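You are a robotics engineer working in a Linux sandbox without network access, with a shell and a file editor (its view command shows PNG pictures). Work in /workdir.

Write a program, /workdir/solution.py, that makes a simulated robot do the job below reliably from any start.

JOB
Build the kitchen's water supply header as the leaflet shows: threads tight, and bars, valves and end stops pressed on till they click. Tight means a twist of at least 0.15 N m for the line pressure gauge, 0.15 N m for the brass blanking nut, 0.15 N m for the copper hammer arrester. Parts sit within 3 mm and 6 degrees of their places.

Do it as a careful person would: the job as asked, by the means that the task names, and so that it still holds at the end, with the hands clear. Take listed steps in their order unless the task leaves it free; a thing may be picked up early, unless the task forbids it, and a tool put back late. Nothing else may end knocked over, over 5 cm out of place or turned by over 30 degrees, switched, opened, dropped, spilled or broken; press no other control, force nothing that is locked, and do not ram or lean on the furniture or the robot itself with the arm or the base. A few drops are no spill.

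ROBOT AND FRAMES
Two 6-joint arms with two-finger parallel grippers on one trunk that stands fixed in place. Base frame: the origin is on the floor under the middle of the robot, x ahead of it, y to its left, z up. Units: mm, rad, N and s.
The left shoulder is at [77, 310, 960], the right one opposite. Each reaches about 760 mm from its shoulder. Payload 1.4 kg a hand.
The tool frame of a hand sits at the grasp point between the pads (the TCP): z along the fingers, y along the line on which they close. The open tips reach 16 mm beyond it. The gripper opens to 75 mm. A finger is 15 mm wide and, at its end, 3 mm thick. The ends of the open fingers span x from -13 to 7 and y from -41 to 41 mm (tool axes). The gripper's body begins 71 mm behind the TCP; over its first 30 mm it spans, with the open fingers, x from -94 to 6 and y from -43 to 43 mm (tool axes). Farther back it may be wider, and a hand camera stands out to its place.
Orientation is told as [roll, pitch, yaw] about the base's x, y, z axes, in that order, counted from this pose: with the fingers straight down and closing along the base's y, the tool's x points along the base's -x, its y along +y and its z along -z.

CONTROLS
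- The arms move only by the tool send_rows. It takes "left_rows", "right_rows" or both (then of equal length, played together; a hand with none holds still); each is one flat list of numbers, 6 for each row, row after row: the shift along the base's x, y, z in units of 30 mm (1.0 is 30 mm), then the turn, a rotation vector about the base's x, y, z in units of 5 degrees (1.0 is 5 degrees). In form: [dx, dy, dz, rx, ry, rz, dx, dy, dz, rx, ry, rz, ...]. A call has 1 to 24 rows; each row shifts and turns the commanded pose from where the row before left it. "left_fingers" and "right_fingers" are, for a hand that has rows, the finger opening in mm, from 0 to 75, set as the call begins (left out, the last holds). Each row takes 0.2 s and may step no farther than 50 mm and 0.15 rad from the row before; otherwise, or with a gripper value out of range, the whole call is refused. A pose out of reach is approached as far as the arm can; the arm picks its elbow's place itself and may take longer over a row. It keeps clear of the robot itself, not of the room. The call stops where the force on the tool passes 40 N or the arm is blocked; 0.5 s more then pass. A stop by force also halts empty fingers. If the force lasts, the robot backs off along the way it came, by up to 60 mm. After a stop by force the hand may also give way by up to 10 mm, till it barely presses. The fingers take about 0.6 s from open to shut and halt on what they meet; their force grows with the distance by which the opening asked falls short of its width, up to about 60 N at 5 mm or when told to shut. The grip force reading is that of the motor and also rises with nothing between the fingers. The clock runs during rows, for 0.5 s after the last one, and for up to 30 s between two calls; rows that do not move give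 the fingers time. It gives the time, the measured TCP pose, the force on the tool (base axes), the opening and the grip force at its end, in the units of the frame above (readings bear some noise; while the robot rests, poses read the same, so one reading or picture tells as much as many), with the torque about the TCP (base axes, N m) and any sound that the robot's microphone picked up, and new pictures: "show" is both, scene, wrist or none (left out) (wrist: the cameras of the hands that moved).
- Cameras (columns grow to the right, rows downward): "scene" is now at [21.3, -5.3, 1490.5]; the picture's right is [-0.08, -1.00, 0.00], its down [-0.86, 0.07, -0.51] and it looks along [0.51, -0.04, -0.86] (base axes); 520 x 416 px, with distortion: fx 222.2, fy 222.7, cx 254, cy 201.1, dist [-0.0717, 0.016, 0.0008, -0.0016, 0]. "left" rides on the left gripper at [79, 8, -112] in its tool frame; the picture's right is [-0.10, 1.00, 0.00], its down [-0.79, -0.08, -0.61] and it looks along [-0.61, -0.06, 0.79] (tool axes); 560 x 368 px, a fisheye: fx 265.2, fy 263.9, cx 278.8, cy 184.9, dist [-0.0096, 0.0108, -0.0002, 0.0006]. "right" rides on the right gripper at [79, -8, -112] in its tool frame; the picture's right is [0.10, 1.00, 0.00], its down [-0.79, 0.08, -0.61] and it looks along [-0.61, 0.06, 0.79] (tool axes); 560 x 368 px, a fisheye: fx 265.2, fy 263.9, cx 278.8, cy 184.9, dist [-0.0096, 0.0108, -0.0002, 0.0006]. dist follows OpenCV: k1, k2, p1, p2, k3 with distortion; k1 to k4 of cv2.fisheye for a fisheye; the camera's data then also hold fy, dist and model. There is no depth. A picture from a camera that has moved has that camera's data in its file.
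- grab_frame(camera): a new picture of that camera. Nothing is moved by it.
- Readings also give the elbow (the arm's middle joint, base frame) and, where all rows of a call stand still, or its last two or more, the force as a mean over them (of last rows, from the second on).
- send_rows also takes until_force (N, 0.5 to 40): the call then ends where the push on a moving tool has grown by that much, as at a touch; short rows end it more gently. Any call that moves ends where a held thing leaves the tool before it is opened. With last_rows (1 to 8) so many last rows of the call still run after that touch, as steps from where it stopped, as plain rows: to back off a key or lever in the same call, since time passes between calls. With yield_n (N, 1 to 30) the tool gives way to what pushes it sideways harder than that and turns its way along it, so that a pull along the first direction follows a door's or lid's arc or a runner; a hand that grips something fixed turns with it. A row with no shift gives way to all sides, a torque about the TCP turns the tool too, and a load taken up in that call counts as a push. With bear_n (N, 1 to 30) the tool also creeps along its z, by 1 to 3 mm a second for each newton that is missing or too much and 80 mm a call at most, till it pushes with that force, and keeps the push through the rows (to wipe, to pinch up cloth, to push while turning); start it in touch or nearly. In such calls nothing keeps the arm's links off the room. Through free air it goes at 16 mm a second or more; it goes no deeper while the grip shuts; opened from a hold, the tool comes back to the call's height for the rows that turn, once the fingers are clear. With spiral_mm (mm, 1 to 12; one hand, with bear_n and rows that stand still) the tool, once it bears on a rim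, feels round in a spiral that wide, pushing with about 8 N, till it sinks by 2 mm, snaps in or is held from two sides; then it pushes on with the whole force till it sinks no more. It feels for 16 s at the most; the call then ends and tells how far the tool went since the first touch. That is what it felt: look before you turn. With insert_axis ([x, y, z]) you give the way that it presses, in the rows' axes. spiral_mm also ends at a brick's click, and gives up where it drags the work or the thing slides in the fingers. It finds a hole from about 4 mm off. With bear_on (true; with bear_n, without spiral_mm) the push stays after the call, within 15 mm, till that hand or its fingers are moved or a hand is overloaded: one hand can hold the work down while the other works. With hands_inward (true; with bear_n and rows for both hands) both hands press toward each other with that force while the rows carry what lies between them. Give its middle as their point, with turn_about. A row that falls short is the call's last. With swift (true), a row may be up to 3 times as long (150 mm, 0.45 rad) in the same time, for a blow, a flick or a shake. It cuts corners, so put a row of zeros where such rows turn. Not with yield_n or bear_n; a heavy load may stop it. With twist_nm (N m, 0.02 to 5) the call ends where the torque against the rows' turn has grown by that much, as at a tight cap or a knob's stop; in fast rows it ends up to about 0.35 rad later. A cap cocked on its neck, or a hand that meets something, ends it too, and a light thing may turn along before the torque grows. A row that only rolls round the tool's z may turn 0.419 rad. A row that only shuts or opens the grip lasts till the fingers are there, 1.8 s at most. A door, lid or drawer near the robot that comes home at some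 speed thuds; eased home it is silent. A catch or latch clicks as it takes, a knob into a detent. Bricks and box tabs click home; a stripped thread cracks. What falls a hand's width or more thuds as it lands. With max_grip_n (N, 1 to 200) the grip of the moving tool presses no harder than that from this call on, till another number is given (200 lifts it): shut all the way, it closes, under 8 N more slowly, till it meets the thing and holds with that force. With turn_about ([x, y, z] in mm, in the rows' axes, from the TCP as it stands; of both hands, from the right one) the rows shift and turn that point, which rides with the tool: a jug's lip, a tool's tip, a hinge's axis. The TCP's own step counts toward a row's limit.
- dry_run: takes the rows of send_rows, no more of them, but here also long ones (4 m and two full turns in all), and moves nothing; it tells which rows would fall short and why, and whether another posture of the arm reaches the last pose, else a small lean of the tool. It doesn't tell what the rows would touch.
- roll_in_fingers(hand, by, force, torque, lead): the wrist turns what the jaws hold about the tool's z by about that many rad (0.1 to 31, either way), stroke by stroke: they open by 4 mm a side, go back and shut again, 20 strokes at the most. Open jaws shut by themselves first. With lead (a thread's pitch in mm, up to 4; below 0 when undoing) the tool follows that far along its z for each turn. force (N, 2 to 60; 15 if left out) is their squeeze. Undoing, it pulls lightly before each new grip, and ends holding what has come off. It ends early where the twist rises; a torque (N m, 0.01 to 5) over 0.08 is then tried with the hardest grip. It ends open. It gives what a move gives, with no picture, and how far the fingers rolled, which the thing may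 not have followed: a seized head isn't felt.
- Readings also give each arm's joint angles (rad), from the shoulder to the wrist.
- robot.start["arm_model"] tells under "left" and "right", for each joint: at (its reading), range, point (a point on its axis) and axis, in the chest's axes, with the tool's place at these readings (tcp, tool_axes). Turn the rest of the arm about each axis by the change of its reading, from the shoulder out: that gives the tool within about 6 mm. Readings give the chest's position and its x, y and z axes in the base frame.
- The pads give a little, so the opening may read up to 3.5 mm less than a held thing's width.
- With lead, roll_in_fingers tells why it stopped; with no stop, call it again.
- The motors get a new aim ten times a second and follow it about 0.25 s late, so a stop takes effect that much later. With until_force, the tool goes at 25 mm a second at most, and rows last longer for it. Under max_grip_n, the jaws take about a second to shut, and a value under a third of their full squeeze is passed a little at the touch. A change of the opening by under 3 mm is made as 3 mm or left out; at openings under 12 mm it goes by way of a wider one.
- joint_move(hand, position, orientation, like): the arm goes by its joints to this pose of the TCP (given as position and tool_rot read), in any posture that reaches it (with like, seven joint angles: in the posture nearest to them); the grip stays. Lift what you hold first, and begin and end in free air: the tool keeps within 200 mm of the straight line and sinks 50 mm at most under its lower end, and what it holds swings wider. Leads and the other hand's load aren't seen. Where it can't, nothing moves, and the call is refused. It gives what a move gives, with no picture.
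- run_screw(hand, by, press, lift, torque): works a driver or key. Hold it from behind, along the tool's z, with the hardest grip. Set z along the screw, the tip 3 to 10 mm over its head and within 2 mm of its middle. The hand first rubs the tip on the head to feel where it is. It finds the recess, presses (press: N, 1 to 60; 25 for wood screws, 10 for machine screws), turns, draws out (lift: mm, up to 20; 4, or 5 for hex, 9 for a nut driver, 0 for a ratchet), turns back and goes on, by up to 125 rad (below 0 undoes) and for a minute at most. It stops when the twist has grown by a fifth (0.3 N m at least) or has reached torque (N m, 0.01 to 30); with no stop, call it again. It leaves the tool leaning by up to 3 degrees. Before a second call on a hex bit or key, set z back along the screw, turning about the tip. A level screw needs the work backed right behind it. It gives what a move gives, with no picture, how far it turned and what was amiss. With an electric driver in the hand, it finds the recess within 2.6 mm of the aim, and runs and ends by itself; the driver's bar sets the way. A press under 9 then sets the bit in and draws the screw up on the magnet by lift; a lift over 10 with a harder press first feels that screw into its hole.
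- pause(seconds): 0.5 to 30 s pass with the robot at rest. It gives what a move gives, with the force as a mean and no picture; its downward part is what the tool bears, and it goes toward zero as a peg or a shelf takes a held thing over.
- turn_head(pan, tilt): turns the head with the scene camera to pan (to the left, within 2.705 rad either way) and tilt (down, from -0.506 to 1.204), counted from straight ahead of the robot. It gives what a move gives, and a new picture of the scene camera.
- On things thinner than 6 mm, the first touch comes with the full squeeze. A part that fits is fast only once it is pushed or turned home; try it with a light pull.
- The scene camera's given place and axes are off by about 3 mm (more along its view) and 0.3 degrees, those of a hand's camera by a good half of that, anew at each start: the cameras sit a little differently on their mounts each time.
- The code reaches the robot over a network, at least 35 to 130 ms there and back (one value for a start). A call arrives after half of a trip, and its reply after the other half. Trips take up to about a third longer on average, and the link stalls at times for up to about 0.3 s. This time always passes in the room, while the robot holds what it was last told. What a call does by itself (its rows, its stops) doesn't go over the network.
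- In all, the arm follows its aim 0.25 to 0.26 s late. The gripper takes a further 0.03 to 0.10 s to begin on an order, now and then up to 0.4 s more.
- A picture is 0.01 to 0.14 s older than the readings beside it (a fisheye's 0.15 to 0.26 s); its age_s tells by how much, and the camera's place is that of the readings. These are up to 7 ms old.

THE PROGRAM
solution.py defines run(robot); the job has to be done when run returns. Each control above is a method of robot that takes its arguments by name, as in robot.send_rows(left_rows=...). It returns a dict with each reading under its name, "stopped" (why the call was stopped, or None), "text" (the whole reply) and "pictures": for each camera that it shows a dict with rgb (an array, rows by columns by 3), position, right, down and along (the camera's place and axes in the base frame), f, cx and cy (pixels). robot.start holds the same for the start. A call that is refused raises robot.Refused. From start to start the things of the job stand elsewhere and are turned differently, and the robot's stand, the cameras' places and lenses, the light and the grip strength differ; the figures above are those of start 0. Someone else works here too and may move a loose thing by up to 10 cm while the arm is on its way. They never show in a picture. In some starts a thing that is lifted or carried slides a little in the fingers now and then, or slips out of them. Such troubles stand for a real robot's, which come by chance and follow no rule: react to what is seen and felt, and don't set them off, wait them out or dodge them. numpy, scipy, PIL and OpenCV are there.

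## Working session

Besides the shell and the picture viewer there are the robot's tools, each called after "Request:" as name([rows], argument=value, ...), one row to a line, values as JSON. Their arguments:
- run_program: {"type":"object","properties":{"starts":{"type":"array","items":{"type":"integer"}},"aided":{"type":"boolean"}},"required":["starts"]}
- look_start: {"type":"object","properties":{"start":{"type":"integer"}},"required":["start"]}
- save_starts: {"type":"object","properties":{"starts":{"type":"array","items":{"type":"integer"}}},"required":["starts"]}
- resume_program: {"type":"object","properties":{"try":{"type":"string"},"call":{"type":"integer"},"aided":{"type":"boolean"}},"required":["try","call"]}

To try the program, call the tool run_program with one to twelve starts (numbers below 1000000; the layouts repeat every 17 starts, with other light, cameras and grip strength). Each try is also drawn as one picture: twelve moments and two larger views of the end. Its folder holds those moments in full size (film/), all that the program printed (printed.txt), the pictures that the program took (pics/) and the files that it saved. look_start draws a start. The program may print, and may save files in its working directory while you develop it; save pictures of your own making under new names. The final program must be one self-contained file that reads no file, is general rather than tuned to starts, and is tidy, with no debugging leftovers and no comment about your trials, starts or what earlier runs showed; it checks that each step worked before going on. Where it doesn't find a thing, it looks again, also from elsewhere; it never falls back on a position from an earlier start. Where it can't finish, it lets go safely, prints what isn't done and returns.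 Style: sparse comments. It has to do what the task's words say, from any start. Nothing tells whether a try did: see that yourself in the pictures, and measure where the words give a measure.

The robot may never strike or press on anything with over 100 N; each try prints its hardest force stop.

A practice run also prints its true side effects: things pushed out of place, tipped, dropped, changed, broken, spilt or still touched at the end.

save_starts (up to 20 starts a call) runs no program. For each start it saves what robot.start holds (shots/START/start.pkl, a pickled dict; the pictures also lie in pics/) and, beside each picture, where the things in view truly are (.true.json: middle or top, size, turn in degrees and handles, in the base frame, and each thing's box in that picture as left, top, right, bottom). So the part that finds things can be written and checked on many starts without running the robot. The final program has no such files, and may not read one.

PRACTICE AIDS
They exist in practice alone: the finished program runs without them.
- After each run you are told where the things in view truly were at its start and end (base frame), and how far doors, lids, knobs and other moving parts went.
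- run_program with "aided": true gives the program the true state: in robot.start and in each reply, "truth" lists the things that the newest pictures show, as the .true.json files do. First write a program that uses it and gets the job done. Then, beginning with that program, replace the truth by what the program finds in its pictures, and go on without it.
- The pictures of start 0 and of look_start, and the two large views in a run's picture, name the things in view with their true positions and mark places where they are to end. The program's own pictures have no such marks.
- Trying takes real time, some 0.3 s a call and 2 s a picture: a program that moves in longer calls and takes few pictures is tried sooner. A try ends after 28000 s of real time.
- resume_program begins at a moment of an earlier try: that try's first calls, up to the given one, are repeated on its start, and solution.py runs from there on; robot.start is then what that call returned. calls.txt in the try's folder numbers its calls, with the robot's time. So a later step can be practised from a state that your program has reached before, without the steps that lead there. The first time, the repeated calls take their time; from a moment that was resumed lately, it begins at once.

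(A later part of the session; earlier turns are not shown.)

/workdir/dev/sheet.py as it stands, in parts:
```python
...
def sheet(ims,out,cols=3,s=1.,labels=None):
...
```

```bash
cd /workdir; cat src/d_arm.py
```

```text
# ---------------------------------------------------------------- moving

class Trouble(Exception):
    pass


def blend(A, B, count):
    step = difference(B, A)
    return [nudged(A, step * (i + 1) / count) for i in range(count)]


def subdivide(poses, mm, degrees):
    path = []
    for A, B in zip(poses, poses[1:]):
        step = difference(B, A)
        path += blend(A, B, int(max(norm(step[:3]) / mm, norm(step[3:]) / DEG / degrees)) + 1)
    return path


def hand_points(gap, sign):
    """Points on the skin of a hand; those of the fingers come first."""
    points = []
    for z in (16.5, 10, 3, -5, -15, -27, -40, -55, -70):
        back, thickness = max(-13 - 0.8 * (16.5 - z), -72), 3 + 0.25 * (16.5 - z)
        for x, y in itertools.product(np.linspace(7, back, 4 if z > 0 else 3), (0, thickness)):
            points += [[x, gap / 2 + y, z], [x, -gap / 2 - y, z]]
    points += itertools.product((6, -27, -60, -94), (-45, -22, 0, 22, 45), (-71, -101))
    points += itertools.product((-5, -85), (-30, 0, 30), (-140, -180))
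    points += [[x, 8 * sign, -128] for x in (15, 30, 45, 60)]
    points += [[84, 8 * sign, -118] + 18 * unit(way) for way in itertools.product((-1, 0, 1), repeat=3) if any(way)]
    return np.array(points, float)


FINGER_POINTS = 120
WEIGHTS = dict(bar=3.3, nut=0.5, gauge=0.8, arrester=1.0, valve=0.4, pipe=0.1, stop=0.3)


class Relief:
    """How high things stand over each spot of the bench."""

    CELL, CORNER, SIZE = 2.0, np.array([200.0, -780.0]), (330, 780)
    ROOMS = (0, 2, 4, 6, 10, 16, 24)

    def __init__(self, solids, bench, back):
        x = self.CORNER[0] + self.CELL * np.arange(self.SIZE[0])
        heights = np.repeat((bench + 4 * np.maximum(x - back, 0))[:, None], self.SIZE[1], 1).astype(np.float32)
        for corners in sorted(solids, key=lambda c: c[:, 2].max()):
            cells = np.round((corners[:, :2] - self.CORNER)[:, ::-1] / self.CELL).astype(np.int32)
            cv2.fillConvexPoly(heights, cv2.convexHull(cells), float(corners[:, 2].max()))
        discs = [cv2.getStructuringElement(cv2.MORPH_ELLIPSE, (room + 1, room + 1)) for room in self.ROOMS]
        self.layers = np.stack([cv2.dilate(heights, disc) for disc in discs], -1)

    def over(self, points):
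        cells = np.clip(np.round((points[..., :2] - self.CORNER) / self.CELL), 0, np.array(self.SIZE) - 1).astype(int)
        return self.layers[cells[..., 0], cells[..., 1]]

    def clearance(self, T, points):
        """The room around points that ride on each of these poses; it only grows on the way up."""
        X = points @ np.swapaxes(T[..., :3, :3], -1, -2) + T[..., None, :3, 3]
        return np.minimum(X[..., 2:].astype(np.float32) - self.over(X), np.float32(self.ROOMS)).max(-1).min(-1)


class Arm:
    PLAY = np.array([0.11, 0, 0, 0, 0.05, 0]) * DEG
    SAG = np.array([0, 0.045, 0.07, 0.15, 0.15, 0]) * DEG
    STIFFNESS = np.array([80, 80, 80, 10, 10, 10])
    FRICTION = np.array([0.13, 0.08, 0.14, 0.21, 0.21, 0.16]) * DEG
    SLACK = np.diag((np.array([0.06, 0.04, 0.04, 0.08, 0.06, 0.1]) * DEG) ** 2)

    def __init__(self, rig, side):
        start, world = rig.robot.start, rig.world
        self.rig, self.side, self.sign = rig, side, 1 if side == "left" else -1
        self.chain = Chain(start, side)
        self.given_mount = inverse(self.chain.start_tool) @ camera_pose(start["pictures"][side])
        self.offsets = world.add(Angles(), np.diag((np.array([1, 1, 1, 3, 2, 3]) * DEG) ** 2))
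        self.base = world.add(Frame(pose(self.chain.points[0])), spread([6, 5, 3], [0.4, 0.7, 0.3]))
        self.mount = world.add(Frame(self.given_mount), spread(2, 0.2))
        self.q, self.read, self.aim = self.chain.start_q, self.chain.start_tool, self.chain.start_tool
        self.gap, self.play, self.travel = start[side + "_finger_gap"], np.zeros(6), 0.0
        self.force, self.torque, self.unsure = np.zeros(3), np.zeros(3), 0.5
        self.last = Stance(self, self.bent(self.q), self.gap, world.add(Angles(), self.SLACK))
        self.covers, self.load, self.lead, self.wrench, self.contact = {}, None, np.zeros(6), np.zeros(6), PINCH

    def cover(self, gap):
        return self.covers.get(round(gap)) or self.covers.setdefault(round(gap), hand_shape(round(gap)))

    def bent(self, q):
        strain = self.chain.solve(self.aim) - q
        strain -= np.clip(strain, -0.4 * DEG, 0.4 * DEG)
        return q + self.play + self.SAG * (self.chain.gravity(q) - self.STIFFNESS * strain)

    def pass_through(self, q):
        self.play = np.clip(self.play - (q - self.q), -self.PLAY, self.PLAY)
        self.travel += abs(q - self.q).max()
        self.q = q

    def note(self, read):
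        self.read = read
        self.pass_through(self.chain.solve(read))

    @property
    def stance(self):
        if self.travel > 0.002 or abs(self.gap - self.last.gap) > 1:
            kept = 0.9 * np.exp(-self.travel / 0.3)
            slack = self.rig.world.add(Angles(kept * self.last.slack.value), (1 - kept ** 2) * self.SLACK,
                                       [(self.last.slack, kept * np.eye(6))])
            self.last, self.travel = Stance(self, self.bent(self.q), self.gap, slack), 0.0
        elif self.travel:
            self.last, self.travel = Stance(self, self.bent(self.q), self.gap, self.last.slack), 0.0
        return self.last

    @property
    def T(self):
        return self.stance.tool()

    def true_joints(self, T):
        return self.chain.solve(pose(self.chain.points[0]) @ inverse(self.base.value) @ T)

    def true_pose(self, q):
        return self.base.value @ shifted(self.chain.forward(q)[0], -self.chain.points[0])

    def ease(self, T):
        """How far, in degrees, the joints stay from their limits and the elbow from being straight."""
        q = self.true_joints(T)
        low = np.maximum(self.chain.low + np.maximum(self.offsets.value, 0), [-9, -9, 0.45, -9, -9, -9])
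        high = self.chain.high + np.minimum(self.offsets.value, 0)
        return (np.minimum(q - low, high - q) * [1, 1, 0.5, 1, 1, 1]).min(-1) / DEG

    def torques(self, J, T, wrench):
        """What the motors add to carry the load and to put out a force and twist at the point of contact."""
        W = lever(T[:3, :3] @ self.contact).T @ (wrench * [1, 1, 1, 1000, 1000, 1000])
        if self.load:
            middle = apply(self.load.frame.value, self.load.shape.middle)
            W = W + lever(T[:3, :3] @ middle)[2] * WEIGHTS[self.load.kind]
        return J.T @ W / 1000

    def orders(self, path, wrenches):
        """For each true pose: the readings there, the orders that hold it, and the width of friction's band."""
        slack = 0.9 * self.stance.slack.value
        start = previous = self.true_joints(self.T)
        play, rows = self.play, []
        for T, wrench in zip(path, wrenches):
            if self.ease(T) < -2:
                raise Trouble(f"the {self.side} arm can't reach {np.round(T[:3, 3])}")
            q = self.true_joints(T)
            gravity, motor = self.chain.gravity(q), self.torques(self.chain.forward(q)[1], T, wrench)
            play = np.clip(play - (q - previous), -self.PLAY, self.PLAY)
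            read = q - self.offsets.value - self.SAG * (gravity - motor) - play - slack * np.exp(-abs(q - start).max() / 0.3)
            rows.append((read, read + motor / self.STIFFNESS, self.FRICTION + 0.04 * abs(gravity - motor) * DEG * [0, 1, 0.5, 1, 0, 0]))
            previous = q
        return np.swapaxes(rows, 0, 1)

    def send(self, joints, rest=0, fingers=None, **options):
        """Plays these orders for the joints, one a row."""
        aims = [self.aim]
        for q in joints:
            aims += subdivide([aims[-1], self.chain.forward(q)[0]], 49, 8.5)
        steps = [difference(B, A) for A, B in zip(aims, aims[1:])] + [np.zeros(6)] * rest
        if fingers is not None:
            options[self.side + "_fingers"] = float(np.clip(fingers, 0, 75))
        for first in range(0, len(steps), 24):
            rows = np.array(steps[first:first + 24]) / np.r_[[30] * 3, [5 * DEG] * 3]
            self.aim = aims[min(first + 24, len(aims) - 1)]
            reply = self.rig.call("send_rows", **{self.side + "_rows": rows.ravel().tolist()}, **options)
            if reply["stopped"]:
                self.aim, self.unsure = self.read, 5.0
                break
        return reply

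    def play_path(self, path, wrenches=None, free=False, **options):
        """Takes the tool through these true poses, one a row. In free air, the miss corrects later orders."""
        wrenches = np.zeros((len(path), 6)) if wrenches is None else wrenches
        reads, holds, bands = self.orders(path, wrenches)
        lead, joints = self.lead, []
        for read, before, hold, band in zip(reads, [self.q, *reads], holds, bands):
            lead = np.clip(lead + (read - before) / (0.1 * DEG), -1, 1)
            joints.append(hold + lead * band)
        self.unsure = min(self.unsure + 0.05 + abs(reads[-1] - self.q).max(), max(self.unsure, 0.7))
        for q in reads[:-1]:
            self.pass_through(q)
        self.lead, self.wrench = lead, wrenches[-1]
        reply = self.send(joints, **options)
        self.rig.log.append((self.side, self.rig.robot.n, lead, reads[-1] - self.q, reads[-1]-reads[max(len(reads)-2,0)], bands[-1], self.load and self.load.kind, wrenches[-1]))
        if free and not reply["stopped"]:
            self.unsure /= 1 + self.unsure
            self.aim = self.chain.forward(self.chain.solve(self.aim) - self.unsure * (reads[-1] - self.q))[0]
        return reply

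    def follow(self, poses, mm=40, degrees=7, **options):
        return self.play_path(subdivide([self.T, *poses], mm, degrees), **options)

    def skin(self, gap=None):
        points = hand_points(self.gap if gap is None else gap, self.sign)
        return np.vstack([points, apply(self.load.frame.value, self.load.shape.skin)]) if self.load else points

    def swing(self, A, B, relief, skin):
        """A path by the joints that passes over everything."""
        a, b = self.true_joints(A), self.true_joints(B)
        needed = min(15, relief.clearance(np.array([A, B]), skin).min() - 2)
        for rise in np.array([0, 3, 6, 10, 15, 22, 30]) * DEG:
            corners = [a, a - rise * np.eye(6)[1], b - rise * np.eye(6)[1], b]
            path = np.array([self.true_pose(q) for p, r in zip(corners, corners[1:])
                             for q in np.linspace(p, r, int(abs(r - p).max() / DEG) + 2)[1:]])
            if relief.clearance(path, skin).min() >= needed:
                return path
        raise Trouble(f"the {self.side} arm finds no free way")

    def rise(self, T, relief, skin):
        """How far straight above this pose the tool is clear of what stands around."""
        heights = np.arange(0, 121, 6.0)
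        poses = np.array([shifted(T, EZ * h) for h in heights])
        enough = (relief.clearance(poses, skin) >= 16) | (self.ease(pose(EZ * 6) @ poses) < 0) | (heights == heights[-1])
        return heights[enough.argmax()]

    def go(self, goal, relief, fingers=None):
        """Goes straight up, swings over, and comes straight down on the goal."""
        skin = self.skin(self.gap if fingers is None else fingers)
        up, down = self.rise(self.T, relief, self.skin()), self.rise(goal, relief, skin)
        A, B = shifted(self.T, EZ * up), shifted(goal, EZ * down)
        mm, degrees = (28, 6) if self.load else (42, 7.5)
        if up:
            self.follow([A], mm=12)
        path, last = [], A
        way = self.swing(A, B, relief, skin)
        for T, following in zip(way, way[1:]):
            step = difference(following, last)
            if norm(step[:3]) > mm or norm(step[3:]) > degrees * DEG:
                path.append(last := T)
        path += [B] + ([B] + subdivide([B, goal], 12, degrees) if down else [])
        return self.play_path(path, free=True, fingers=fingers, rest=1)

    def creep(self, T, mm=0.8, tries=4, point=np.zeros(3)):
        """Works against the joints' friction till a point on the tool is where this pose puts it."""
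        for attempt in range(tries + 1):
            miss = (apply(T, point) - apply(self.T, point)) * [1, 1, 0.4]
            if norm(miss) < mm * (1 + 0.15 * attempt) and norm(difference(T, self.T)[3:]) < 1.2 * DEG:
                return True
            if attempt < tries:
                self.lead = np.zeros(6)
                self.play_path([T], free=True)
        return False

    def push(self, T, wrench, rows=4, **options):
        wrenches = np.linspace(self.wrench, np.r_[wrench, 0, 0, 0][:6], rows + 1)[1:]
        return self.play_path([T] * rows, wrenches, **options)

    def set_fingers(self, gap, **options):
        return self.send([], 1, gap, **options)


class Rig:
    def __init__(self, robot):
        self.robot, self.world, self.clicks, self.log = robot, World(), 0, []
        self.arms = self.left, self.right = Arm(self, "left"), Arm(self, "right")

    def call(self, name, **arguments):
        reply = getattr(self.robot, name)(**arguments)
        sounds = " ".join(line for line in reply["text"].splitlines() if line.startswith("heard"))
        self.clicks += sounds.count("snap") + sounds.count("click")
        for arm in self.arms:
            if arm.side + "_position" in reply:
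                turn = Rotation.from_euler("xyz", reply[arm.side + "_tool_rot"]).as_matrix()
                arm.note(pose(reply[arm.side + "_position"], turn @ FINGERS_DOWN))
                arm.gap = reply[arm.side + "_finger_gap"]
                arm.force, arm.torque = (np.array(reply[arm.side + k]) for k in ("_wrist_force", "_ft_torque"))
        return reply

    def shoot(self, arm):
        picture = self.call("grab_frame", camera=arm.side)["pictures"][arm.side]
        arm.note(camera_pose(picture) @ inverse(arm.given_mount))
        return Shot(picture, arm.mount, arm, {a: a.stance for a in self.arms})

    def overview(self, pan=0.0, tilt=0.95):
        picture = self.call("turn_head", pan=pan, tilt=tilt)["pictures"]["scene"]
        mount = self.world.add(Frame(camera_pose(picture)), spread(3, 0.3))
        return Shot(picture, mount, None, {a: a.stance for a in self.arms})

    def settle(self, shots=()):
        needed = [t.frame for t in self.world.things]
        for arm in self.arms:
            needed += [arm.offsets, arm.base, arm.mount, arm.last.slack]
        for shot in shots:
            needed += [shot.mount] + [stance.slack for stance in shot.stances.values()]
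        self.world.settle(needed)

    def relief(self, without=()):
        things = [t for t in self.world.things if not t.holder and t not in without]
        board = self.world.things[0]
        return Relief([apply(t.T, part) for t in things for part in t.shape.parts], board.p[2] - 18, board.p[0] + 112)

    def rehome(self, thing, holder, noise):
        """Lets a thing ride on a hand from now on, or stay where it is."""
        T, slopes = thing.holder.stance.carry(thing.frame) if thing.holder else (thing.T, [(thing.frame, np.eye(6))])
        frame = Frame(T)
        if holder:
            frame.value = inverse(holder.T) @ T
            back = both(holder.T[:3, :3].T)
            slopes += [(u, -J) for u, J in holder.stance.carry(frame)[1] if u is not frame]
            slopes, noise = [(u, back @ J) for u, J in slopes], back @ noise @ back.T
        if thing.holder:
            thing.holder.load = None
        thing.frame, thing.holder = self.world.add(frame, noise, slopes), holder
        if holder:
            holder.load = thing
```

```bash
cd /workdir; cat src/e_plan.py src/f_work.py
```

```text
# ---------------------------------------------------------------- choosing grasps

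PINCH = np.array([-1, 0, 8.0])
YAWS = np.arange(36) * 10 * DEG
TILTS = np.arange(5, 76, 5) * DEG
TURNED = (np.arange(36)[:, None] + np.arange(36)) % 36
WIDTHS = dict(bar=15.4, nut=28, gauge=49.2, arrester=24.4, valve=26, pipe=15.6, stop=24.6)
HEIGHTS = dict(nut=(15, 18), gauge=(39, 43), arrester=(45, 62, 80), valve=(40, 46, 52), pipe=(52, 60, 68), stop=(16, 20))
THREADED = ("nut", "gauge", "arrester")


def pinch_points(thing):
    """Where the pads may take a thing, and what speaks against each place."""
    if thing.kind == "bar":
        return [((PORTS[i], 0, 42), 0) for i in (1, 2) if FITTINGS[thing.colour][i] == "valve"]
    return [((0, 0, z), 0.25 * i * i) for i, z in enumerate(HEIGHTS[thing.kind])]


def over_stroke(costs, steps):
    """The worst cost on a clockwise stroke of so many yaw steps."""
    return costs[..., (np.arange(36)[:, None] - np.arange(steps + 1)) % 36].max(-1)


def best(costs):
    return np.unravel_index(costs.argmin(), costs.shape)


class Grasps:
    """The ways to hold a thing, by place on it, tilt of the hand and yaw, with a cost for each."""

    def __init__(self, thing):
        points = pinch_points(thing)
        self.skin, self.width = thing.shape.skin, WIDTHS[thing.kind]
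        self.poses = np.array([[[tool_pose(p, yaw, tilt) @ pose(-PINCH) for yaw in YAWS] for tilt in TILTS] for p, _ in points])
        self.base = np.array([cost for _, cost in points])[:, None, None] + 0.4 * TILTS[:, None] ** 2 + 0 * YAWS
        self.standing = self.own(EZ)

    def own(self, up):
        """Rules out the grasps in which the hand meets the thing itself when it comes from this side."""
        skin = np.vstack([self.skin - up * way for way in (0, 8, 16, 30, 50)])
        hand = hand_shape(self.width + 7)
        room = np.reshape([hand.distance(apply(inverse(G), skin)).min() for G in self.poses.reshape(-1, 4, 4)], self.base.shape)
        return np.where(room > 1.5, self.base + 3 * np.maximum(2.5 - room, 0), np.inf)

    def around(self, arm, T, relief):
        """What speaks against each grasp of a thing at this pose, from the reach and the room there."""
        tools = T @ self.poses
        ease = np.minimum(arm.ease(tools), arm.ease(pose(EZ * 50) @ tools) + 2)
        room = np.zeros(ease.shape)
        room[ease > 1] = relief.clearance(tools[ease > 1], hand_points(self.width + 14, arm.sign))
        with np.errstate(divide="ignore"):
            return (5 / np.maximum(ease - 1, 0)) ** 2 + (3.5 / np.maximum(room - 1, 0)) ** 2


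class Leg:
    """One trip of a thing in one hand; it ends at the thing's place or at a spot on the way."""

    def __init__(self, cost, arm, grasp, end, final):
        self.cost, self.arm, self.grasp, self.end, self.final = cost, arm, grasp, end, final


def first_leg(arms, thing, grasps, goal, relief, spots):
    own = grasps.standing if thing.T[2, 2] > 0.97 else grasps.own(thing.T[2, :3])
    taking = np.array([own + grasps.around(arm, thing.T, relief) for arm in arms])
    at_goal = np.array([grasps.around(arm, goal, relief) for arm in arms])
    if thing.kind in THREADED:
        at_goal = over_stroke(at_goal, 6)
    spins = thing.kind not in ("bar", "valve")
    fitting = at_goal.min(-1, keepdims=True) if spins else at_goal
    a, h, t, i = best(taking + fitting)
    spin = YAWS[at_goal[a, h, t].argmin() - i] if spins else 0
    legs = [Leg((taking + fitting).min(), arms[a], grasps.poses[h, t, i], goal @ upright(0, spin), True)]
    for spot in spots if thing.kind != "bar" and legs[0].cost > 3 else ():
        there = np.array([grasps.around(arm, upright(spot), relief) for arm in arms])[..., TURNED]
        coming = taking[..., None, :] + there
        leaving = ((grasps.standing + fitting)[..., None, :] + there).min((0, 1, 2, 4))
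        costs = coming + np.minimum(leaving, 200)[:, None] + 2
        a, h, t, j, i = best(costs)
        legs.append(Leg(costs.min(), arms[a], grasps.poses[h, t, i], upright(spot, YAWS[j]), False))
    return min(legs, key=lambda leg: leg.cost)
# ---------------------------------------------------------------- handling

# How far over its seat a part first meets its mate, and below what height it has surely slipped in.
MATES = dict(bar=(22, 16), valve=(18, 14.8), pipe=(21, 17), stop=(18.6, 13.5),
             nut=(11.4, 9.9), gauge=(11.4, 9.9), arrester=(11.4, 9.9))
PITCH = 1.5


class Lost(Trouble):
    """A thing isn't where it was thought to be."""


def orbit(T, centre, angle, step=8):
    count = int(abs(angle) / DEG / step) + 1
    return [upright(centre, a) @ pose(-centre) @ T for a in np.linspace(0, angle, count + 1)[1:]]


def downward(forces):
    return -np.outer(forces, np.eye(6)[2])


class Hands(Rig):
    def home(self, arm):
        goal = tool_pose((330, arm.sign * 430, 950), 0, 15 * DEG)
        if norm(arm.T[:3, 3] - goal[:3, 3]) > 30:
            arm.go(goal, self.relief())

    def clear_for(self, arm):
        self.home(self.left if arm is self.right else self.right)

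    def look(self, arm, thing=None, doubts=()):
        """Takes a picture and learns from it. Tells if it shows this thing, within one of these doubts about its pose."""
        shot, world, found = self.shoot(arm), self.world, []
        for mm, degrees in doubts:
            frame = thing.frame
            self.rehome(thing, thing.holder, spread(mm, degrees))
            found = world.match([shot], [thing], (6, 3, 1.5) if np.max(mm) > 3 else (3, 1.5))
            if quality(found) > 0.45:
                world.accept(found)
                break
            thing.frame = frame
        near = [t for t in world.things if t is not thing and norm(t.p - arm.T[:3, 3]) < 200 + t.shape.reach]
        world.accept([s for s in world.match([shot], near) if s.held > 0.4 * s.count])
        self.settle()
        self.shown(shot, thing, quality(found))
        return quality(found) > 0.45

    def shown(self, *a):
        pass

    def spots(self, relief):
        spots = apply(self.world.things[0].T, [[x, y, -18] for x in (-150, -190) for y in range(-120, 121, 40)])
        return [s for s in spots if relief.over(s + RING * 10)[:, -1].max() < s[2] + 2]

    def grasps(self, thing):
        known = self.__dict__.setdefault("known_grasps", {})
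        return known.get(thing.name) or known.setdefault(thing.name, Grasps(thing))

    def plan(self, thing, goal):
        relief = self.relief([thing])
        return first_leg(self.arms, thing, self.grasps(thing), goal, relief, self.spots(relief))

    def opening(self, arm, thing, poses):
        """The finger gap that leaves the most room around a thing."""
        relief, width = self.relief([thing]), WIDTHS[thing.kind]
        spares = np.array([10, 14, 18, 24, 30])
        fingers = [hand_points(width + spare, arm.sign)[:FINGER_POINTS] for spare in spares]
        room = np.minimum(spares / 2, [relief.clearance(np.array(poses), points).min() + 2 for points in fingers])
        return min(75, width + spares[np.argmax(room + spares / 100)])

    def reach(self, arm, thing, grasp, gap):
        """Brings the open fingers around a thing, if a look from above it finds it in place."""
        self.clear_for(arm)
        relief = self.relief()
        above = max(25, arm.rise(thing.T @ grasp, relief, arm.skin(gap)))
        arm.go(shifted(thing.T @ grasp, EZ * above), relief, gap)
        if not self.look(arm, thing, [([1, 1, 0.2], [0.3, 0.3, 2])]):
            raise Lost(f"the {thing.name} isn't where it was")
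        arm.follow([thing.T @ grasp], mm=12, rest=1, free=True)
        arm.creep(thing.T @ grasp, 1.4, point=PINCH)

    def take(self, arm, thing, grasp):
        self.reach(arm, thing, grasp, self.opening(arm, thing, [thing.T @ grasp]))
        arm.set_fingers(0)
        self.rehome(thing, arm, spread(1, 1.5))
        self.check_grip(arm)

    def check_grip(self, arm):
        if arm.gap < WIDTHS[arm.load.kind] - 6:
            thing = arm.load
            self.rehome(thing, None, spread(1, 1))
            raise Lost(f"the {thing.name} isn't in the fingers")

    def check_load(self, arm):
        self.check_grip(arm)
        if not self.look(arm, arm.load, [(1, 2), ([4, 1, 4], [2, 8, 4]), ([7, 2, 7], [4, 20, 10])]):
            raise Trouble(f"the {arm.load.name} can't be made out in the fingers")

    def release(self, arm, T):
        """Takes the force off the held thing, lets go of it and rises clear."""
        thing = arm.load
        arm.push(T, [0, 0, -WEIGHTS[thing.kind]], 2 + int(abs(arm.wrench[2]) / 5))
        self.rehome(thing, None, spread(0.7, 1))
        arm.wrench = np.zeros(6)
        arm.set_fingers(self.opening(arm, thing, [T]))
        self.withdraw(arm, T)

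    def withdraw(self, arm, T):
        arm.follow([shifted(T, EZ * max(25, arm.rise(T, self.relief(), arm.skin())))], mm=12, rest=1, free=True)

    @staticmethod
    def holding(arm, T, height=0.0, aside=0.0):
        """The tool's pose that puts the held thing at this pose, or over it."""
        return shifted(T, EZ * height + aside) @ inverse(arm.load.frame.value)

    def set_down(self, arm, T):
        thing = arm.load
        arm.go(self.holding(arm, T, 14), self.relief())
        self.check_load(arm)
        arm.follow([self.holding(arm, T, 4)], mm=4, free=True)
        arm.play_path([self.holding(arm, T, h) for h in (2, 0, -1, -1)], downward([0, 0, 1, 2]))
        self.release(arm, self.holding(arm, T))
        thing.frame.value = upright([*thing.p[:2], T[2, 3]], heading(thing.T[:3, 0]))
        if not self.look(arm, thing, [([1.5, 1.5, 0.2], [0.2, 0.2, 3])]):
            raise Lost(f"the {thing.name} didn't stay where it was put")

    def lower(self, arm, place):
        """Brings the held thing down on its mate, trying around the aim till it slips in."""
        thing = arm.load
        lip, caught = MATES[thing.kind]
        arm.go(self.holding(arm, place(), lip + 11), self.relief())
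        for attempt in range(14):
            if attempt % 2 == 0:
                self.check_load(arm)
            aside = RING[7 * attempt % 20] * np.clip(0.3 * (attempt - 2), 0, 1.8)
            T = self.holding(arm, place(), lip, aside)
            arm.follow([shifted(T, EZ * 4)], mm=4, free=True)
            arm.creep(shifted(T, EZ * 4), point=thing.frame.value[:3, 3])
            if thing.kind == "bar":
                arm.follow([shifted(T, -EZ * 10)], mm=3, rest=1)
            else:
                arm.play_path([shifted(T, EZ * h) for h in (1.5, -1, -1, -1, -1, -1)], downward([0, 0, 1, 2.5, 4, 4]), rest=1)
            if thing.kind in THREADED or thing.kind == "bar":
                self.check_load(arm)
            ends = apply(inverse(place()) @ thing.T, [[-120, 0, 0], [120, 0, 0]] if thing.kind == "bar" else [[0, 0, 0]])
            self.trace("lower", thing, attempt, ends, difference(thing.T, place()))
            if ends[:, 2].max() < caught:
                return
            arm.push(T, [0, 0, 0], 2)
            arm.follow([shifted(T, EZ * 11)], mm=5, free=True)
        raise Trouble(f"the {thing.name} doesn't go in")

    def trace(self, *a):
        pass

    def press(self, arm, place):
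        """Pushes the held thing home, harder and harder till it clicks; a pipe only has to reach its stop."""
        thing, clicks = arm.load, self.clicks
        for force in (4, 9, 15, 21, 27, 33):
            T = self.holding(arm, place())
            path = blend(arm.T, T, 4) if force == 4 else [T] * 3
            arm.play_path(path, downward(np.linspace(-arm.wrench[2], force, len(path) + 1)[1:]), rest=1)
            height = thing.p[2] - place()[2, 3]
            self.trace("press", thing, force, arm.force, difference(thing.T, place()))
            if self.clicks > clicks or thing.kind == "pipe" and force > 4 and height < 2:
                return True
        return False

    def best_stroke(self, thing, seat):
        grasps, relief, choices = self.grasps(thing), self.relief([thing]), []
        for arm in self.arms:
            costs = grasps.base + np.maximum(*(grasps.around(arm, upright(p), relief) for p in (thing.p, seat[:3, 3])))
            for steps in (3, 4, 6, 9, 12):
                stroke = over_stroke(costs, steps)
                choices.append((stroke.min() + 20 / steps, arm, grasps.poses[best(stroke)], YAWS[steps]))
        return min(choices, key=lambda choice: choice[0])[1:]

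    def screw(self, thing, seat):
        """Turns a part that has caught its thread, stroke by stroke, till it is tight."""
        arm, grasp, angle = self.best_stroke(thing, seat)
        centre, height = seat[:3, 3], thing.p[2] - seat[2, 3]
        stroke = orbit(pose(centre) @ grasp, centre, -angle)
        gap = self.opening(arm, thing, stroke)
        self.trace("stroke", thing, arm.side, apply(grasp, PINCH), angle / DEG, gap)
        self.reach(arm, thing, inverse(thing.T) @ pose(centre + EZ * height) @ grasp, gap)
        twists = []
        for count in range(int(12 * 2 * np.pi / angle)):
            start = pose(centre + EZ * height) @ grasp
            arm.creep(start, 3, point=PINCH)
            path, tight = orbit(start, centre, -angle, 8 if height > 1 else 4), False
            pieces = [[start] * 3 + path] if height > 1 else [[start] * 3] + [path[i:i + 3] for i in range(0, len(path), 3)]
            for piece in pieces:
                arm.play_path(piece, downward([3] * len(piece)), fingers=0)
                lag = difference(arm.T, piece[-1])[5] / DEG
                self.trace("turn", thing, count, height, lag, arm.torque[2] * 10, arm.gap)
                if height > 1:
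                    twists.append(arm.torque[2])
                elif arm.torque[2] > np.median(twists or [0.1]) + 0.4:
                    tight = True
                    break
            end = piece[-1]
            if tight:
                self.rehome(thing, arm, spread(0.5, 10))
                return self.release(arm, end)
            height -= PITCH * angle / (2 * np.pi)
            arm.play_path([end] * 3 + orbit(end, centre, angle), fingers=gap, rest=1, free=True)
            thing.frame.value = upright([*thing.p[:2], centre[2] + height], heading(thing.T[:3, 0]) - angle)
            if count % 4 == 3 or height < 1.5:
                if not self.look(arm, thing, [([0.3, 0.3, 1], [1, 1, 15]), (2, [3, 3, 20])]):
                    raise Lost(f"the {thing.name} has left its thread")
                height = thing.p[2] - centre[2]
            if height < 0.1 and self.__dict__.setdefault('low', []).append(1) is None and len(self.low) > 4:
                self.low = []
                return self.withdraw(arm, start)
        raise Trouble(f"the {thing.name} doesn't get tight")
```

```bash
cd /workdir; cat dev/core.py dev/harness.py dev/sh.py; cat solution.py; cat runs/006_start3/solution.py
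```

```text
import os,glob
os.environ.setdefault('OMP_NUM_THREADS','1');os.environ.setdefault('OPENBLAS_NUM_THREADS','1')
for _f in sorted(glob.glob('/workdir/src/*.py')): exec(compile(open(_f).read(),_f,'exec'))
import pickle,time
np.set_printoptions(precision=2,suppress=True,linewidth=200)
cv2.setNumThreads(1)
def draw(w,shot,things=None,s=2,crop=None):
    im=cv2.resize(np.ascontiguousarray((255*(np.asarray(shot.rgb,np.float32)[...,::-1]/255)**.8).astype(np.uint8)),None,fx=s,fy=s,interpolation=cv2.INTER_CUBIC)
    for o in w.outlines([shot],things or w.things):
        o.find_edges(3);o.pull(np.zeros(6),0)
        for uv,h in zip(o.uv,o.held):
            cv2.circle(im,tuple(np.round(((uv+.5)*s-.5)*16).astype(int)),16 if s>2 else 12,(0,255,0) if h>.5 else (255,0,255),-1,cv2.LINE_AA,4)
    if shot.arm: im=im[::-1,::-1]
    if crop: im=im[crop[1]*s:crop[3]*s,crop[0]*s:crop[2]*s]
    return np.ascontiguousarray(im)
from core import *
import core,io,sys,traceback
SKIP=('left_','right_','chest','head','time','left joints','right joints','truth')
def notes(r): return [l for l in r['text'].split('\n') if not l.startswith(SKIP)]
class Tap:
    """Logs calls; counts them for checkpoints."""
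    def __init__(s,robot,n=0,verbose=False):
        s._r=robot;s.start=robot.start;s.Refused=robot.Refused;s.n=n;s.f=open('calls.pkl','wb');s.verbose=verbose;s.last=None;s.truth=None;s.t=0
        s._log('start',{},robot.start)
    def _log(s,name,kw,r):
        d={k:v for k,v in r.items() if k!='pictures'}
        d['pictures']={c:{**{k:v for k,v in p.items() if k!='rgb'},'png':cv2.imencode('.png',p['rgb'])[1]} for c,p in (r.get('pictures') or {}).items()}
        pickle.dump((s.n,name,kw,d),s.f);s.f.flush()
    def __getattr__(s,name):
        def f(**kw):
            s.n+=1;r=getattr(s._r,name)(**kw);s._log(name,kw,r);s.last=r;s.t=r.get('time',s.t)
            if r.get('truth'):s.truth=r['truth']
            if s.verbose and name!='grab_frame' and (notes(r) or r['stopped']):print(f'  #{s.n}',r['stopped'] or '',notes(r))
            return r
        return f
def readlog(path):
    out=[];f=open(path+'/calls.pkl','rb')
    while True:
        try:n,name,kw,d=pickle.load(f)
        except Exception:return out
        for p in d['pictures'].values():p['rgb']=cv2.imdecode(p.pop('png'),1)
        out.append((n,name,kw,d))
def save(job,name):
    robot=job.robot;job.robot=None
    Shot.__getstate__=lambda s:{**s.__dict__,'blurs':{}}
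    pickle.dump((robot.n,job),open(f'ck_{name}.pkl','wb'));job.robot=robot
    print(f'== checkpoint {name} at call {robot.n} t={robot.t}')
def load(path,robot=None,verbose=True):
    n,job=pickle.load(open(path if path.startswith('/') else '/workdir/runs/'+path,'rb'))
    job.robot=Tap(robot,n,verbose) if robot else None
    if not hasattr(job,'log'):job.log=[]
    for a in job.arms:
        for k,v in dict(unsure=3.,lead=np.zeros(6),wrench=np.zeros(6),contact=np.zeros(3)).items():a.__dict__.setdefault(k,v)
    return job
def pr(*a): print(*[np.round(x,1) if isinstance(x,(np.ndarray,float,np.floating)) else x for x in a],flush=True)
def d6(A,B): return difference(A,B)*[1,1,1,57.3,57.3,57.3]
def pix(sh,u,v,z,flipped=True):
    if flipped and sh.arm: u,v=559-u,367-v
    C=sh.camera()[0];d=C[:3,:3]@sh.lens.rays(np.array([u,v],float));return C[:3,3]+d*(z-C[2,3])/d[2]
def ortho(sh,X,half=40,n=400,z0=None,z1=None,grid=True):
    """view of a vertical plane through X facing the camera"""
    C=sh.camera()[0];X=np.array(X,float);r=unit(cross(X-C[:3,3],EZ));k=n/(2*half)
    z0=-10 if z0 is None else z0;z1=z0+2*half if z1 is None else z1
    us=np.arange(-half,half,1/k);vs=np.arange(z1,z0,-1/k)
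    P=X+us[None,:,None]*r+vs[:,None,None]*EZ
    uv=sh.lens.project(apply(inverse(C),P)).astype(np.float32)
    im=cv2.remap(sh.rgb,uv[...,0],uv[...,1],cv2.INTER_CUBIC)[...,::-1];im=np.ascontiguousarray((255*(im/255)**.75).astype(np.uint8));ov=im.copy()
    if grid:
        for a in range(-200,200,10):
            x=int((a+half)*k);y=int((z1-a)*k)
            cv2.line(ov,(x,0),(x,9999),(255,255,0));cv2.line(ov,(0,y),(9999,y),(255,255,0))
            for m in(im,ov):cv2.putText(m,str(a),(1,y-1),0,.35,(255,255,255))
    return cv2.addWeighted(im,.75,ov,.25,0)
def tri(obs):
    A=np.zeros((3,3));b=np.zeros(3);L=[]
    for sh,u,v in obs:
        if sh.arm:u,v=559-u,367-v
        C=sh.camera()[0];d=C[:3,:3]@sh.lens.rays(np.array([u,v],float));M=np.eye(3)-np.outer(d,d);A+=M;b+=M@C[:3,3];L.append((M,C[:3,3]))
    X=np.linalg.solve(A,b);return X.round(),round(max(norm(M@(X-c)) for M,c in L),1)
PINCH=np.array([-1,0,8.])
def grasp(p,yaw,tilt): return tool_pose(p,yaw*DEG,tilt*DEG)@pose(-PINCH)
def named(rig,n,k=0): return [t for t in rig.world.things if t.name==n][k]
def look(rig,arms,things=None,widths=()):
    w=rig.world;S=[rig.shoot(a) for a in arms];rig.shots=getattr(rig,'shots',[])+S
    Q=[x for x in w.match(S,things or w.things,widths) if x.held>.3*x.count];w.accept(Q);rig.settle()
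    for s in S: cv2.imwrite(f'ov_{rig.robot.n:03d}_{s.arm.side}.png',draw(w,s))
    rig.shots=[]
    return Q
def state(a,tag=''): pr(tag,'n',a.rig.robot.n,'t',a.rig.robot.t,'dq',(a.chain.solve(a.aim)-a.q)/DEG,'F',a.force,'M',a.torque*10,'gap',a.gap,a.rig.robot.last.get(a.side+'_finger_force'))

def inhand(rig,arms,t,goal=None,noise=None,widths=()):
    if noise: rig.rehome(t,t.holder,spread(*noise))
    f0=t.frame.value;Q=look(rig,arms,widths=widths)
    pr('  seen',t.name,'changed',d6(t.frame.value,f0),'q',round(float(quality([q for q in Q if q.thing is t]))*100),'off',None if goal is None else d6(t.T,goal))

def hands(path,robot=None,cls=None):
    rig=load(path,robot);rig.__class__=cls or Hands;rig.__dict__.pop('known_grasps',None);rig.__dict__.setdefault('clicks',0)
    for a in rig.arms:a.contact=PINCH
    return rig
def _shown(s,shot,t=None,q=0):
    cv2.imwrite(f'ov_{s.robot.n:04d}_{shot.arm.side}.jpg',draw(s.world,shot))
    if t: pr(f'  #{s.robot.n} look',t.name,'q',round(q*100),t.p,rotvec(t.T[:3,:3])/DEG)
def _trace(s,tag,t,*a): pr(f'  #{s.robot.n} t={s.robot.t}',tag,t.name,*[x*[1,1,1,57.3,57.3,57.3] if np.shape(x)==(6,) else np.ravel(x) if np.ndim(x)>1 else x for x in a])
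Hands.trace=_trace
Hands.shown=_shown
def yt(T): return round(heading(-T[:3,0]+T[:3,2])/DEG),round(np.arccos(-T[2,2])/DEG)
def leg(L,t): pr('LEG',t.name,L.arm.side,L.final,L.cost,'h',apply(L.grasp,PINCH),'from',yt(t.T@L.grasp),'to',yt(L.end@L.grasp),L.end[:3,3])
def seen(rig,a,t,goal=None,noise=(1,1.5)):
    rig.rehome(t,t.holder,spread(*noise));f0=t.frame.value;q=rig.look(a,t,(3,1.5))
    pr('  seen',t.name,'changed',d6(t.frame.value,f0),'q',round(float(q)*100),'off',None if goal is None else d6(t.T,goal))
def wr(a,point):
    T,J,_=a.chain.forward(a.q);tau=a.STIFFNESS*(a.chain.solve(a.aim)-a.q)
    W=np.linalg.solve((lever(T[:3,:3]@point)@J).T,tau*1000);return W*[1,1,1,1e-2,1e-2,1e-2]
import sys,cv2
from sheet import sheet
# usage: sh.py cols scale x0,y0,x1,y1 files...
cols=int(sys.argv[1]);s=float(sys.argv[2]);c=[int(x) for x in sys.argv[3].split(',')]
ims=[cv2.imread(f)[c[1]:c[3],c[0]:c[2]] for f in sys.argv[4:]]
sheet(ims,'/workdir/v/a.png',cols,s,[f.split('/')[-1][:-4] for f in sys.argv[4:]])
import sys; sys.path.insert(0,'/workdir/dev')
from harness import *
def run(robot):
    rig=hands('019_start3/ck_gaugetight.pkl',robot);w=rig.world;rig.robot.n=916
    rig.call('pause',seconds=.5)
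    for a in rig.arms:a.aim=a.read;a.unsure=3.
    t=named(rig,'arrester');t.frame=w.add(Frame(named(rig,'red bar').T@upright([90,0,27.8],-38*DEG+np.pi/2)),spread(.3,[.3,.3,10]))
    rig.withdraw(rig.right,rig.right.T);S=[]
    for a,views in ((rig.right,[((600,-150,860),60,50),((560,-170,850),20,50),((500,-170,840),50,40),((620,-130,930),40,40),((500,-130,930),30,30),((430,-90,860),10,30),((450,-60,950),0,15),((420,-40,900),30,35),((470,-200,900),75,30)]),
                    (rig.left,[((590,20,880),-70,55),((560,-20,930),-45,45),((490,40,900),-70,35),((440,-10,870),-30,35),((470,0,960),-40,20),((420,-70,880),-10,40)])):
        rig.clear_for(a)
        for p,y,tl in views:
            T=tool_pose(p,y*DEG,tl*DEG);R=rig.relief()
            while R.clearance(T,a.skin())<10:T=shifted(T,EZ*8)
            if a.ease(T)<2:continue
            a.go(T,R);sh=rig.shoot(a);S.append(sh)
            w.accept([x for x in w.match([sh],[x for x in w.things if x is not t],(3,1.5)) if x.held>.4*x.count])
    rig.home(rig.left);rig.shots=S;save(rig,'views')
import sys; sys.path.insert(0,'/workdir/dev')
from harness import *
from t1 import truth_things
def run(robot):
    robot=Tap(robot,verbose=True); rig=Rig(robot); w=rig.world
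    truth=robot.start['truth']; truth=truth['things'] if isinstance(truth,dict) else truth
    ov=rig.overview()
    b=Thing('board','',board_shape(),w.add(Frame(upright([555,20,756.5])),spread([40,40,1],[.05,.05,3])));w.things.append(b)
    S=w.match([ov],[b],(3,1.5));w.accept(S);pr('board',b.p,quality(S))
    truth_things(w,truth,3.)
    shots=[ov];bx,by=b.p[:2]
    for a in rig.arms:
        s=a.sign
        views=[((bx-60,by+s*90,930),-30,12),((bx+10,by+s*60,900),-55,42),((bx+30,by+s*70,880),5,42),((bx-20,by+s*10,860),-25,30),
               ((bx-10,s*300,900),-30,35),((bx,s*340,900),30,38),((bx-130,s*330,900),0,5),((bx-150,s*270,880),25,5),((bx-150,s*400,880),-30,10),((bx-170,by+s*130,880),-45,5)]
        for i,(p,y,t) in enumerate(views):
            T=tool_pose(p,s*y*DEG,t*DEG)
            while a.joints_for(T) is None: t+=5;T=tool_pose(p,s*y*DEG,t*DEG)
            a.follow([T],rest=1);t0=time.time();sh=rig.shoot(a);shots.append(sh)
            if i<4:
                S=w.match([sh],[b],(6,3,1.5));w.accept(S);q=quality(S)
                S=w.match([sh],w.things[1:],(3,1.5))
            else: S=w.match([sh],w.things,(3,1.5))
            S=[x for x in S if x.held>.3*x.count];w.accept(S)
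            pr(a.side,i,t,round(q,2),round(quality(S),2),len(S),time.time()-t0,a.offsets.value/DEG,d6(a.read,a.aim))
        a.follow([tool_pose((330,s*430,950),0,15*DEG)])
    for a in rig.arms: pr(d6(a.base.value,pose(a.chain.points[0])),d6(a.mount.value,a.given_mount),np.std([x.stances[a].slack.value for x in shots if x.arm is a],0)/DEG*10)
    for t in w.things: pr(t.name,t.p)
    rig.shots=shots;save(rig,'cal')
```

```bash
cd /workdir; cat dev/sheet.py dev/t1.py; ls shots shots/3 shots/3/pics; cat runs/019_start3/solution.py; tail -60 runs/019_start3/printed.txt
```

```text
import sys,pickle,cv2,numpy as np
def sheet(ims,out,cols=3,s=1.,labels=None):
    o=[]
    for i,im in enumerate(ims):
        im=cv2.resize(np.ascontiguousarray(im),None,fx=s,fy=s,interpolation=cv2.INTER_CUBIC if s>1 else cv2.INTER_AREA)
        if labels is not None: cv2.putText(im,str(labels[i]),(4,16),0,.55,(0,255,255),2)
        o.append(im)
    H=max(i.shape[0] for i in o);W=max(i.shape[1] for i in o)
    o=[cv2.copyMakeBorder(i,0,H-i.shape[0],0,W-i.shape[1],0) for i in o]
    while len(o)%cols:o.append(o[0]*0)
    cv2.imwrite(out,np.vstack([np.hstack(o[i:i+cols]) for i in range(0,len(o),cols)]))
def flip(rgb): return rgb[::-1,::-1,::-1]
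def scatter(sets,xr,yr,W=280,H=240,label='',gx=1,gy=.5,lines=False):
    im=np.full((H,W,3),255,np.uint8);f=lambda x,y:(int((x-xr[0])/(xr[1]-xr[0])*W),int(H-(y-yr[0])/(yr[1]-yr[0])*H))
    for x in np.arange(np.ceil(xr[0]/gx),xr[1]/gx)*gx:cv2.line(im,f(x,yr[0]),f(x,yr[1]),(120,)*3 if abs(x)<1e-9 else (225,)*3)
    for y in np.arange(np.ceil(yr[0]/gy),yr[1]/gy)*gy:cv2.line(im,f(xr[0],y),f(xr[1],y),(120,)*3 if abs(y)<1e-9 else (225,)*3)
    for (X,Y),c in zip(sets,[(0,0,220),(0,150,0),(220,0,0),(0,150,200),(200,0,200),(0,0,0)]*9):
        for x,y in zip(X,Y):cv2.circle(im,f(x,y),2,c,-1)
        if lines:cv2.polylines(im,[np.array([f(x,y) for x,y in zip(X,Y)])],False,c)
    cv2.putText(im,label,(3,12),0,.4,(0,0,0));cv2.rectangle(im,(0,0),(W-1,H-1),(0,0,0));return im
from core import *
from sheet import sheet
class A:
    def __init__(s,w,start,side):
        s.chain=Chain(start,side);s.side=side
        s.nominal=inverse(s.chain.tool)@camera_pose(start['pictures'][side])
        s.offsets=w.add(Angles(),np.diag((np.array([1.,1,1,3,2,3])*DEG)**2))
        s.base=w.add(Frame(pose(s.chain.points[0])),spread([6,5,3],[.3,.5,.3]));s.mount=w.add(Frame(s.nominal),spread(2,.2));s.q=s.chain.zero;s.play=np.zeros(6);s.w=w;s.c={}
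    def cover(s,g):
        g=round(g)
        if g not in s.c:s.c[g]=hand_shape(g)
        return s.c[g]
    def at(s,pic,gap):
        q,_=s.chain.solve(camera_pose(pic)@inverse(s.nominal),s.q)
        P=np.array([.11,0,0,0,.05,0])*DEG;s.play=np.clip(s.play-(q-s.q),-P,P);s.q=q
        s.stance=Stance(s,q+s.play+s.chain.gravity(q)*np.array([0,.045,.07,.15,.15,0])*DEG,gap,s.w.add(Angles(),np.diag((np.array([.06,.04,.04,.08,.06,.1])*DEG)**2)))
        return s.stance
def truth_things(w,tr,sig=.3):
    for t in tr:
        n=t['name'];c=np.array(t['centre']);y=t['yaw']*DEG;col=n.split()[0]
        if t['tilt']:continue
        if 'bar' in n: th=Thing('bar',col,bar_shape(col,(2,3) if col=='red' else (3,)));T=upright([*c[:2],750],y)@pose([11,0,0])
        elif 'valve' in n: th=Thing('valve',col,valve_shape(col));T=upright([*c[:2],750],y-np.pi/2)@pose([-6,0,0])
        elif 'pipe' in n: th=Thing('pipe',col,pipe_shape(col));T=upright([*c[:2],750],y)
        else: th=Thing('stop','',stop_shape());T=upright([*c[:2],750],y)
        th.frame=w.add(Frame(T),spread([sig,sig,.5],[.1,.1,.5]));w.things.append(th)
def build(path,boardp,verbose=True):
    import json
    Dd=pickle.load(open(path+'/log.pkl','rb'));st=Dd['start'];w=World()
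    arms={h:A(w,st,h) for h in('left','right')}
    n=path.split('start')[-1];truth_things(w,json.load(open(f'/workdir/shots/{n}/pics/000_scene.true.json'))['things'],1.)
    b=Thing('board','',board_shape(),w.add(Frame(upright([*boardp,756])),spread([8,8,1],[.05,.05,2])));w.things.append(b)
    shots=[]
    order=[14,8,50,59]+[i for i in range(len(Dd['log'])) if i not in (14,8,50,59)]
    for l in Dd['log']:
        a=arms[l['h']];shots.append(Shot(l['pic'],a.mount,a,{a:a.at(l['pic'],75)}))
    for k,i in enumerate(order):
        t0=time.time();sh=shots[i]
        if k<4:
            S=w.match([sh],[b],(6,3,1.5));w.accept(S)
            S=w.match([sh],w.things[:-1],(3,1.5))
        else: S=w.match([sh],w.things)
        S=[s for s in S if s.held>.3*s.count];t1=time.time()
        if k<8 or k%6==0:w.accept(S)
        else:w.sightings+=S
        if verbose and k%8==0:print(i,len(S),round(quality(S),2),round(t1-t0,2),round(time.time()-t1,2))
    w.relax()
    return w,arms,shots
if __name__=='__main__':
    w,arms,shots=build('../runs/004_start0',(532,0))
    for a in arms.values():print(a.offsets.value/DEG,difference(a.mount.value,a.nominal)*[1,1,1,57,57,57])
    for t in w.things:print(t.name,t.p,rotvec(t.T[:3,:3])/DEG)
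    sheet([draw(w,shots[i],crop=(60,130,500,368)) for i in (1,14,35,39)],'../v/a.png',2)
shots:
0
1
10
11
12
13
14
15
16
2
3
4
5
6
7
8
9

shots/3:
pics
start.pkl

shots/3/pics:
000_left.json
000_left.png
000_left.true.json
000_right.json
000_right.png
000_right.true.json
000_scene.json
000_scene.png
000_scene.true.json
import sys; sys.path.insert(0,'/workdir/dev')
from harness import *
def run(robot):
    rig=hands('018_start3/ck_stopdone.pkl',robot);w=rig.world;board=w.things[0]
    for n,c in (('gauge','blue'),('arrester','red')):
        t=named(rig,n);bar=named(rig,c+' bar');seat=bar.T@upright([90,0,27.8])
        while True:
            L=rig.plan(t,seat);leg(L,t);a=L.arm
            rig.take(a,t,L.grasp);pr('gap',a.gap)
            if L.final:break
            rig.set_down(a,L.end)
        rel=inverse(bar.T)@L.end;place=lambda:bar.T@rel
        rig.lower(a,place);save(rig,n+'on')
        T=rig.holding(a,place(),8.7);P=orbit(T,seat[:3,3],-60*DEG,6)
        a.play_path(P,downward([4]*len(P)));rig.check_load(a);rig.release(a,P[-1]);rig.look(a,t,[(1,3)])
        save(rig,n+'caught')
        rig.screw(t,seat);rig.look(a,t,[(1,3)])
        save(rig,n+'tight')
  #844 look arrester q 61 [586.4 -95.  795.9] [-0.7  1.3 60. ]
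  #845 t=1277.8 turn arrester 23 1.8 0.8 3.6 23.7
  #847 look arrester q 64 [586.5 -94.7 796. ] [ -1.1   0.3 -37.9]
  #848 t=1285.7 turn arrester 24 1.8 1.2 3.4 23.7
  #850 look arrester q 60 [586.5 -94.9 795.9] [  -1.4   -1.3 -140.4]
  #851 t=1293.6 turn arrester 25 1.8 0.7 3.3 23.7
  #853 look arrester q 63 [586.5 -94.8 795.8] [  0.3   1.6 142.1]
  #854 t=1301.5 turn arrester 26 1.6 1.2 2.6 23.7
  #856 look arrester q 58 [586.5 -95.1 796. ] [-0.8  1.  44.5]
  #857 t=1309.5 turn arrester 27 1.8 1.0 3.7 23.7
  #859 look arrester q 63 [586.5 -94.6 796. ] [ -1.5   0.2 -37.7]
  #860 t=1317.4 turn arrester 28 1.9 0.8 3.3 23.7
  #862 t=1324.8 turn arrester 29 1.5 0.9 3.7 23.7
  #864 look arrester q 64 [586.7 -94.3 795.9] [  0.3   1.6 142.4]
  #865 t=1332.8 turn arrester 30 1.7 0.7 1.7 23.5
  #867 look arrester q 61 [586.7 -94.  796. ] [-0.2  0.5 36. ]
  #868 t=1340.8 turn arrester 31 1.8 1.1 4.1 23.7
  #870 look arrester q 65 [586.7 -94.1 796. ] [ -0.4   0.3 -38.5]
  #871 t=1348.8 turn arrester 32 1.9 1.2 4.5 23.7
  #873 look arrester q 56 [586.7 -94.2 795.8] [  -0.6    0.1 -118.9]
  #874 t=1356.7 turn arrester 33 1.7 0.8 4.4 23.7
  #876 look arrester q 65 [586.9 -93.7 795.9] [  0.3   0.1 141.4]
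  #877 t=1364.6 turn arrester 34 1.8 0.8 2.7 23.7
  #879 look arrester q 61 [586.6 -94.3 795.8] [ 0.1  0.5 78.5]
  #880 t=1372.6 turn arrester 35 1.6 0.3 3.5 23.7
  #882 look arrester q 60 [586.5 -94.7 795.9] [ -1.6   0.5 -19.6]
  #883 t=1380.5 turn arrester 36 1.7 1.1 3.5 23.7
  #885 look arrester q 64 [587.  -93.7 795.9] [  0.1   0.3 -98.9]
  #886 t=1388.4 turn arrester 37 1.8 0.7 3.6 23.7
  #888 look arrester q 59 [586.8 -93.9 795.8] [  -0.6   -0.4 -179.5]
  #889 stopped in row 15 (right hand): the held thing left the tool; the commanded pose is now the measured one ['stopped in row 15 (right hand): the held thing left the tool; the commanded pose is now the measured one']
  #889 t=1396.9 turn arrester 38 1.7 2.1 -0.2 0.0
  #891 look arrester q 67 [586.8 -94.1 795.8] [-0.2  1.  82.3]
  #892 t=1404.9 turn arrester 39 1.6 1.0 2.7 23.7
  #894 look arrester q 61 [586.4 -94.9 795.9] [-1.5  0.9 -6.2]
  #895 t=1412.9 turn arrester 40 1.8 1.1 2.7 23.7
  #897 look arrester q 64 [586.5 -94.6 795.9] [ -1.1  -0.3 -97.8]
  #898 t=1421.0 turn arrester 41 1.8 0.7 3.6 23.7
  #900 look arrester q 59 [586.5 -94.8 796. ] [  1.1   1.9 178.8]
  #901 t=1429.0 turn arrester 42 1.9 0.9 3.5 23.7
  #903 t=1436.4 turn arrester 43 1.5 0.8 3.7 23.7
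  #905 look arrester q 60 [586.2 -95.4 796. ] [-1.6  0.9  1.4]
  #906 t=1444.4 turn arrester 44 1.9 1.0 3.5 23.7
  #908 look arrester q 62 [586.5 -94.9 796.2] [ -1.   -0.2 -98. ]
  #909 t=1452.4 turn arrester 45 2.1 0.9 2.1 23.7
  #911 t=1459.9 turn arrester 46 1.7 1.2 4.1 23.7
  #913 look arrester q 65 [587.  -93.9 796.1] [ 0.1  0.  81. ]
  #914 t=1467.9 turn arrester 47 2.0 1.2 1.5 23.7
  #916 look arrester q 59 [586.7 -94.1 796. ] [ -0.4   0.4 -23.1]
Traceback (most recent call last):
  File "solution.py", line 17, in run
    rig.screw(t,seat);rig.look(a,t,[(1,3)])
    ~~~~~~~~~^^^^^^^^
  File "/workdir/src/f_work.py", line 215, in screw
    raise Trouble(f"the {thing.name} doesn't get tight")
core.Trouble: the arrester doesn't get tight
```

```bash
cd /workdir/dev; python3 - <<'E'
from sheet import sheet
import cv2,glob
ims=[cv2.imread(glob.glob(f'/workdir/shots/{i}/pics/*scene.png')[0])[20:260,20:500] for i in range(0,17)]
sheet(ims[:9],'/workdir/v/a.png',3,1.3,[str(i) for i in range(9)])
sheet(ims[9:],'/workdir/v/b.png',3,1.3,[str(i) for i in range(9,17)])
E
```

```text
(no output)
```

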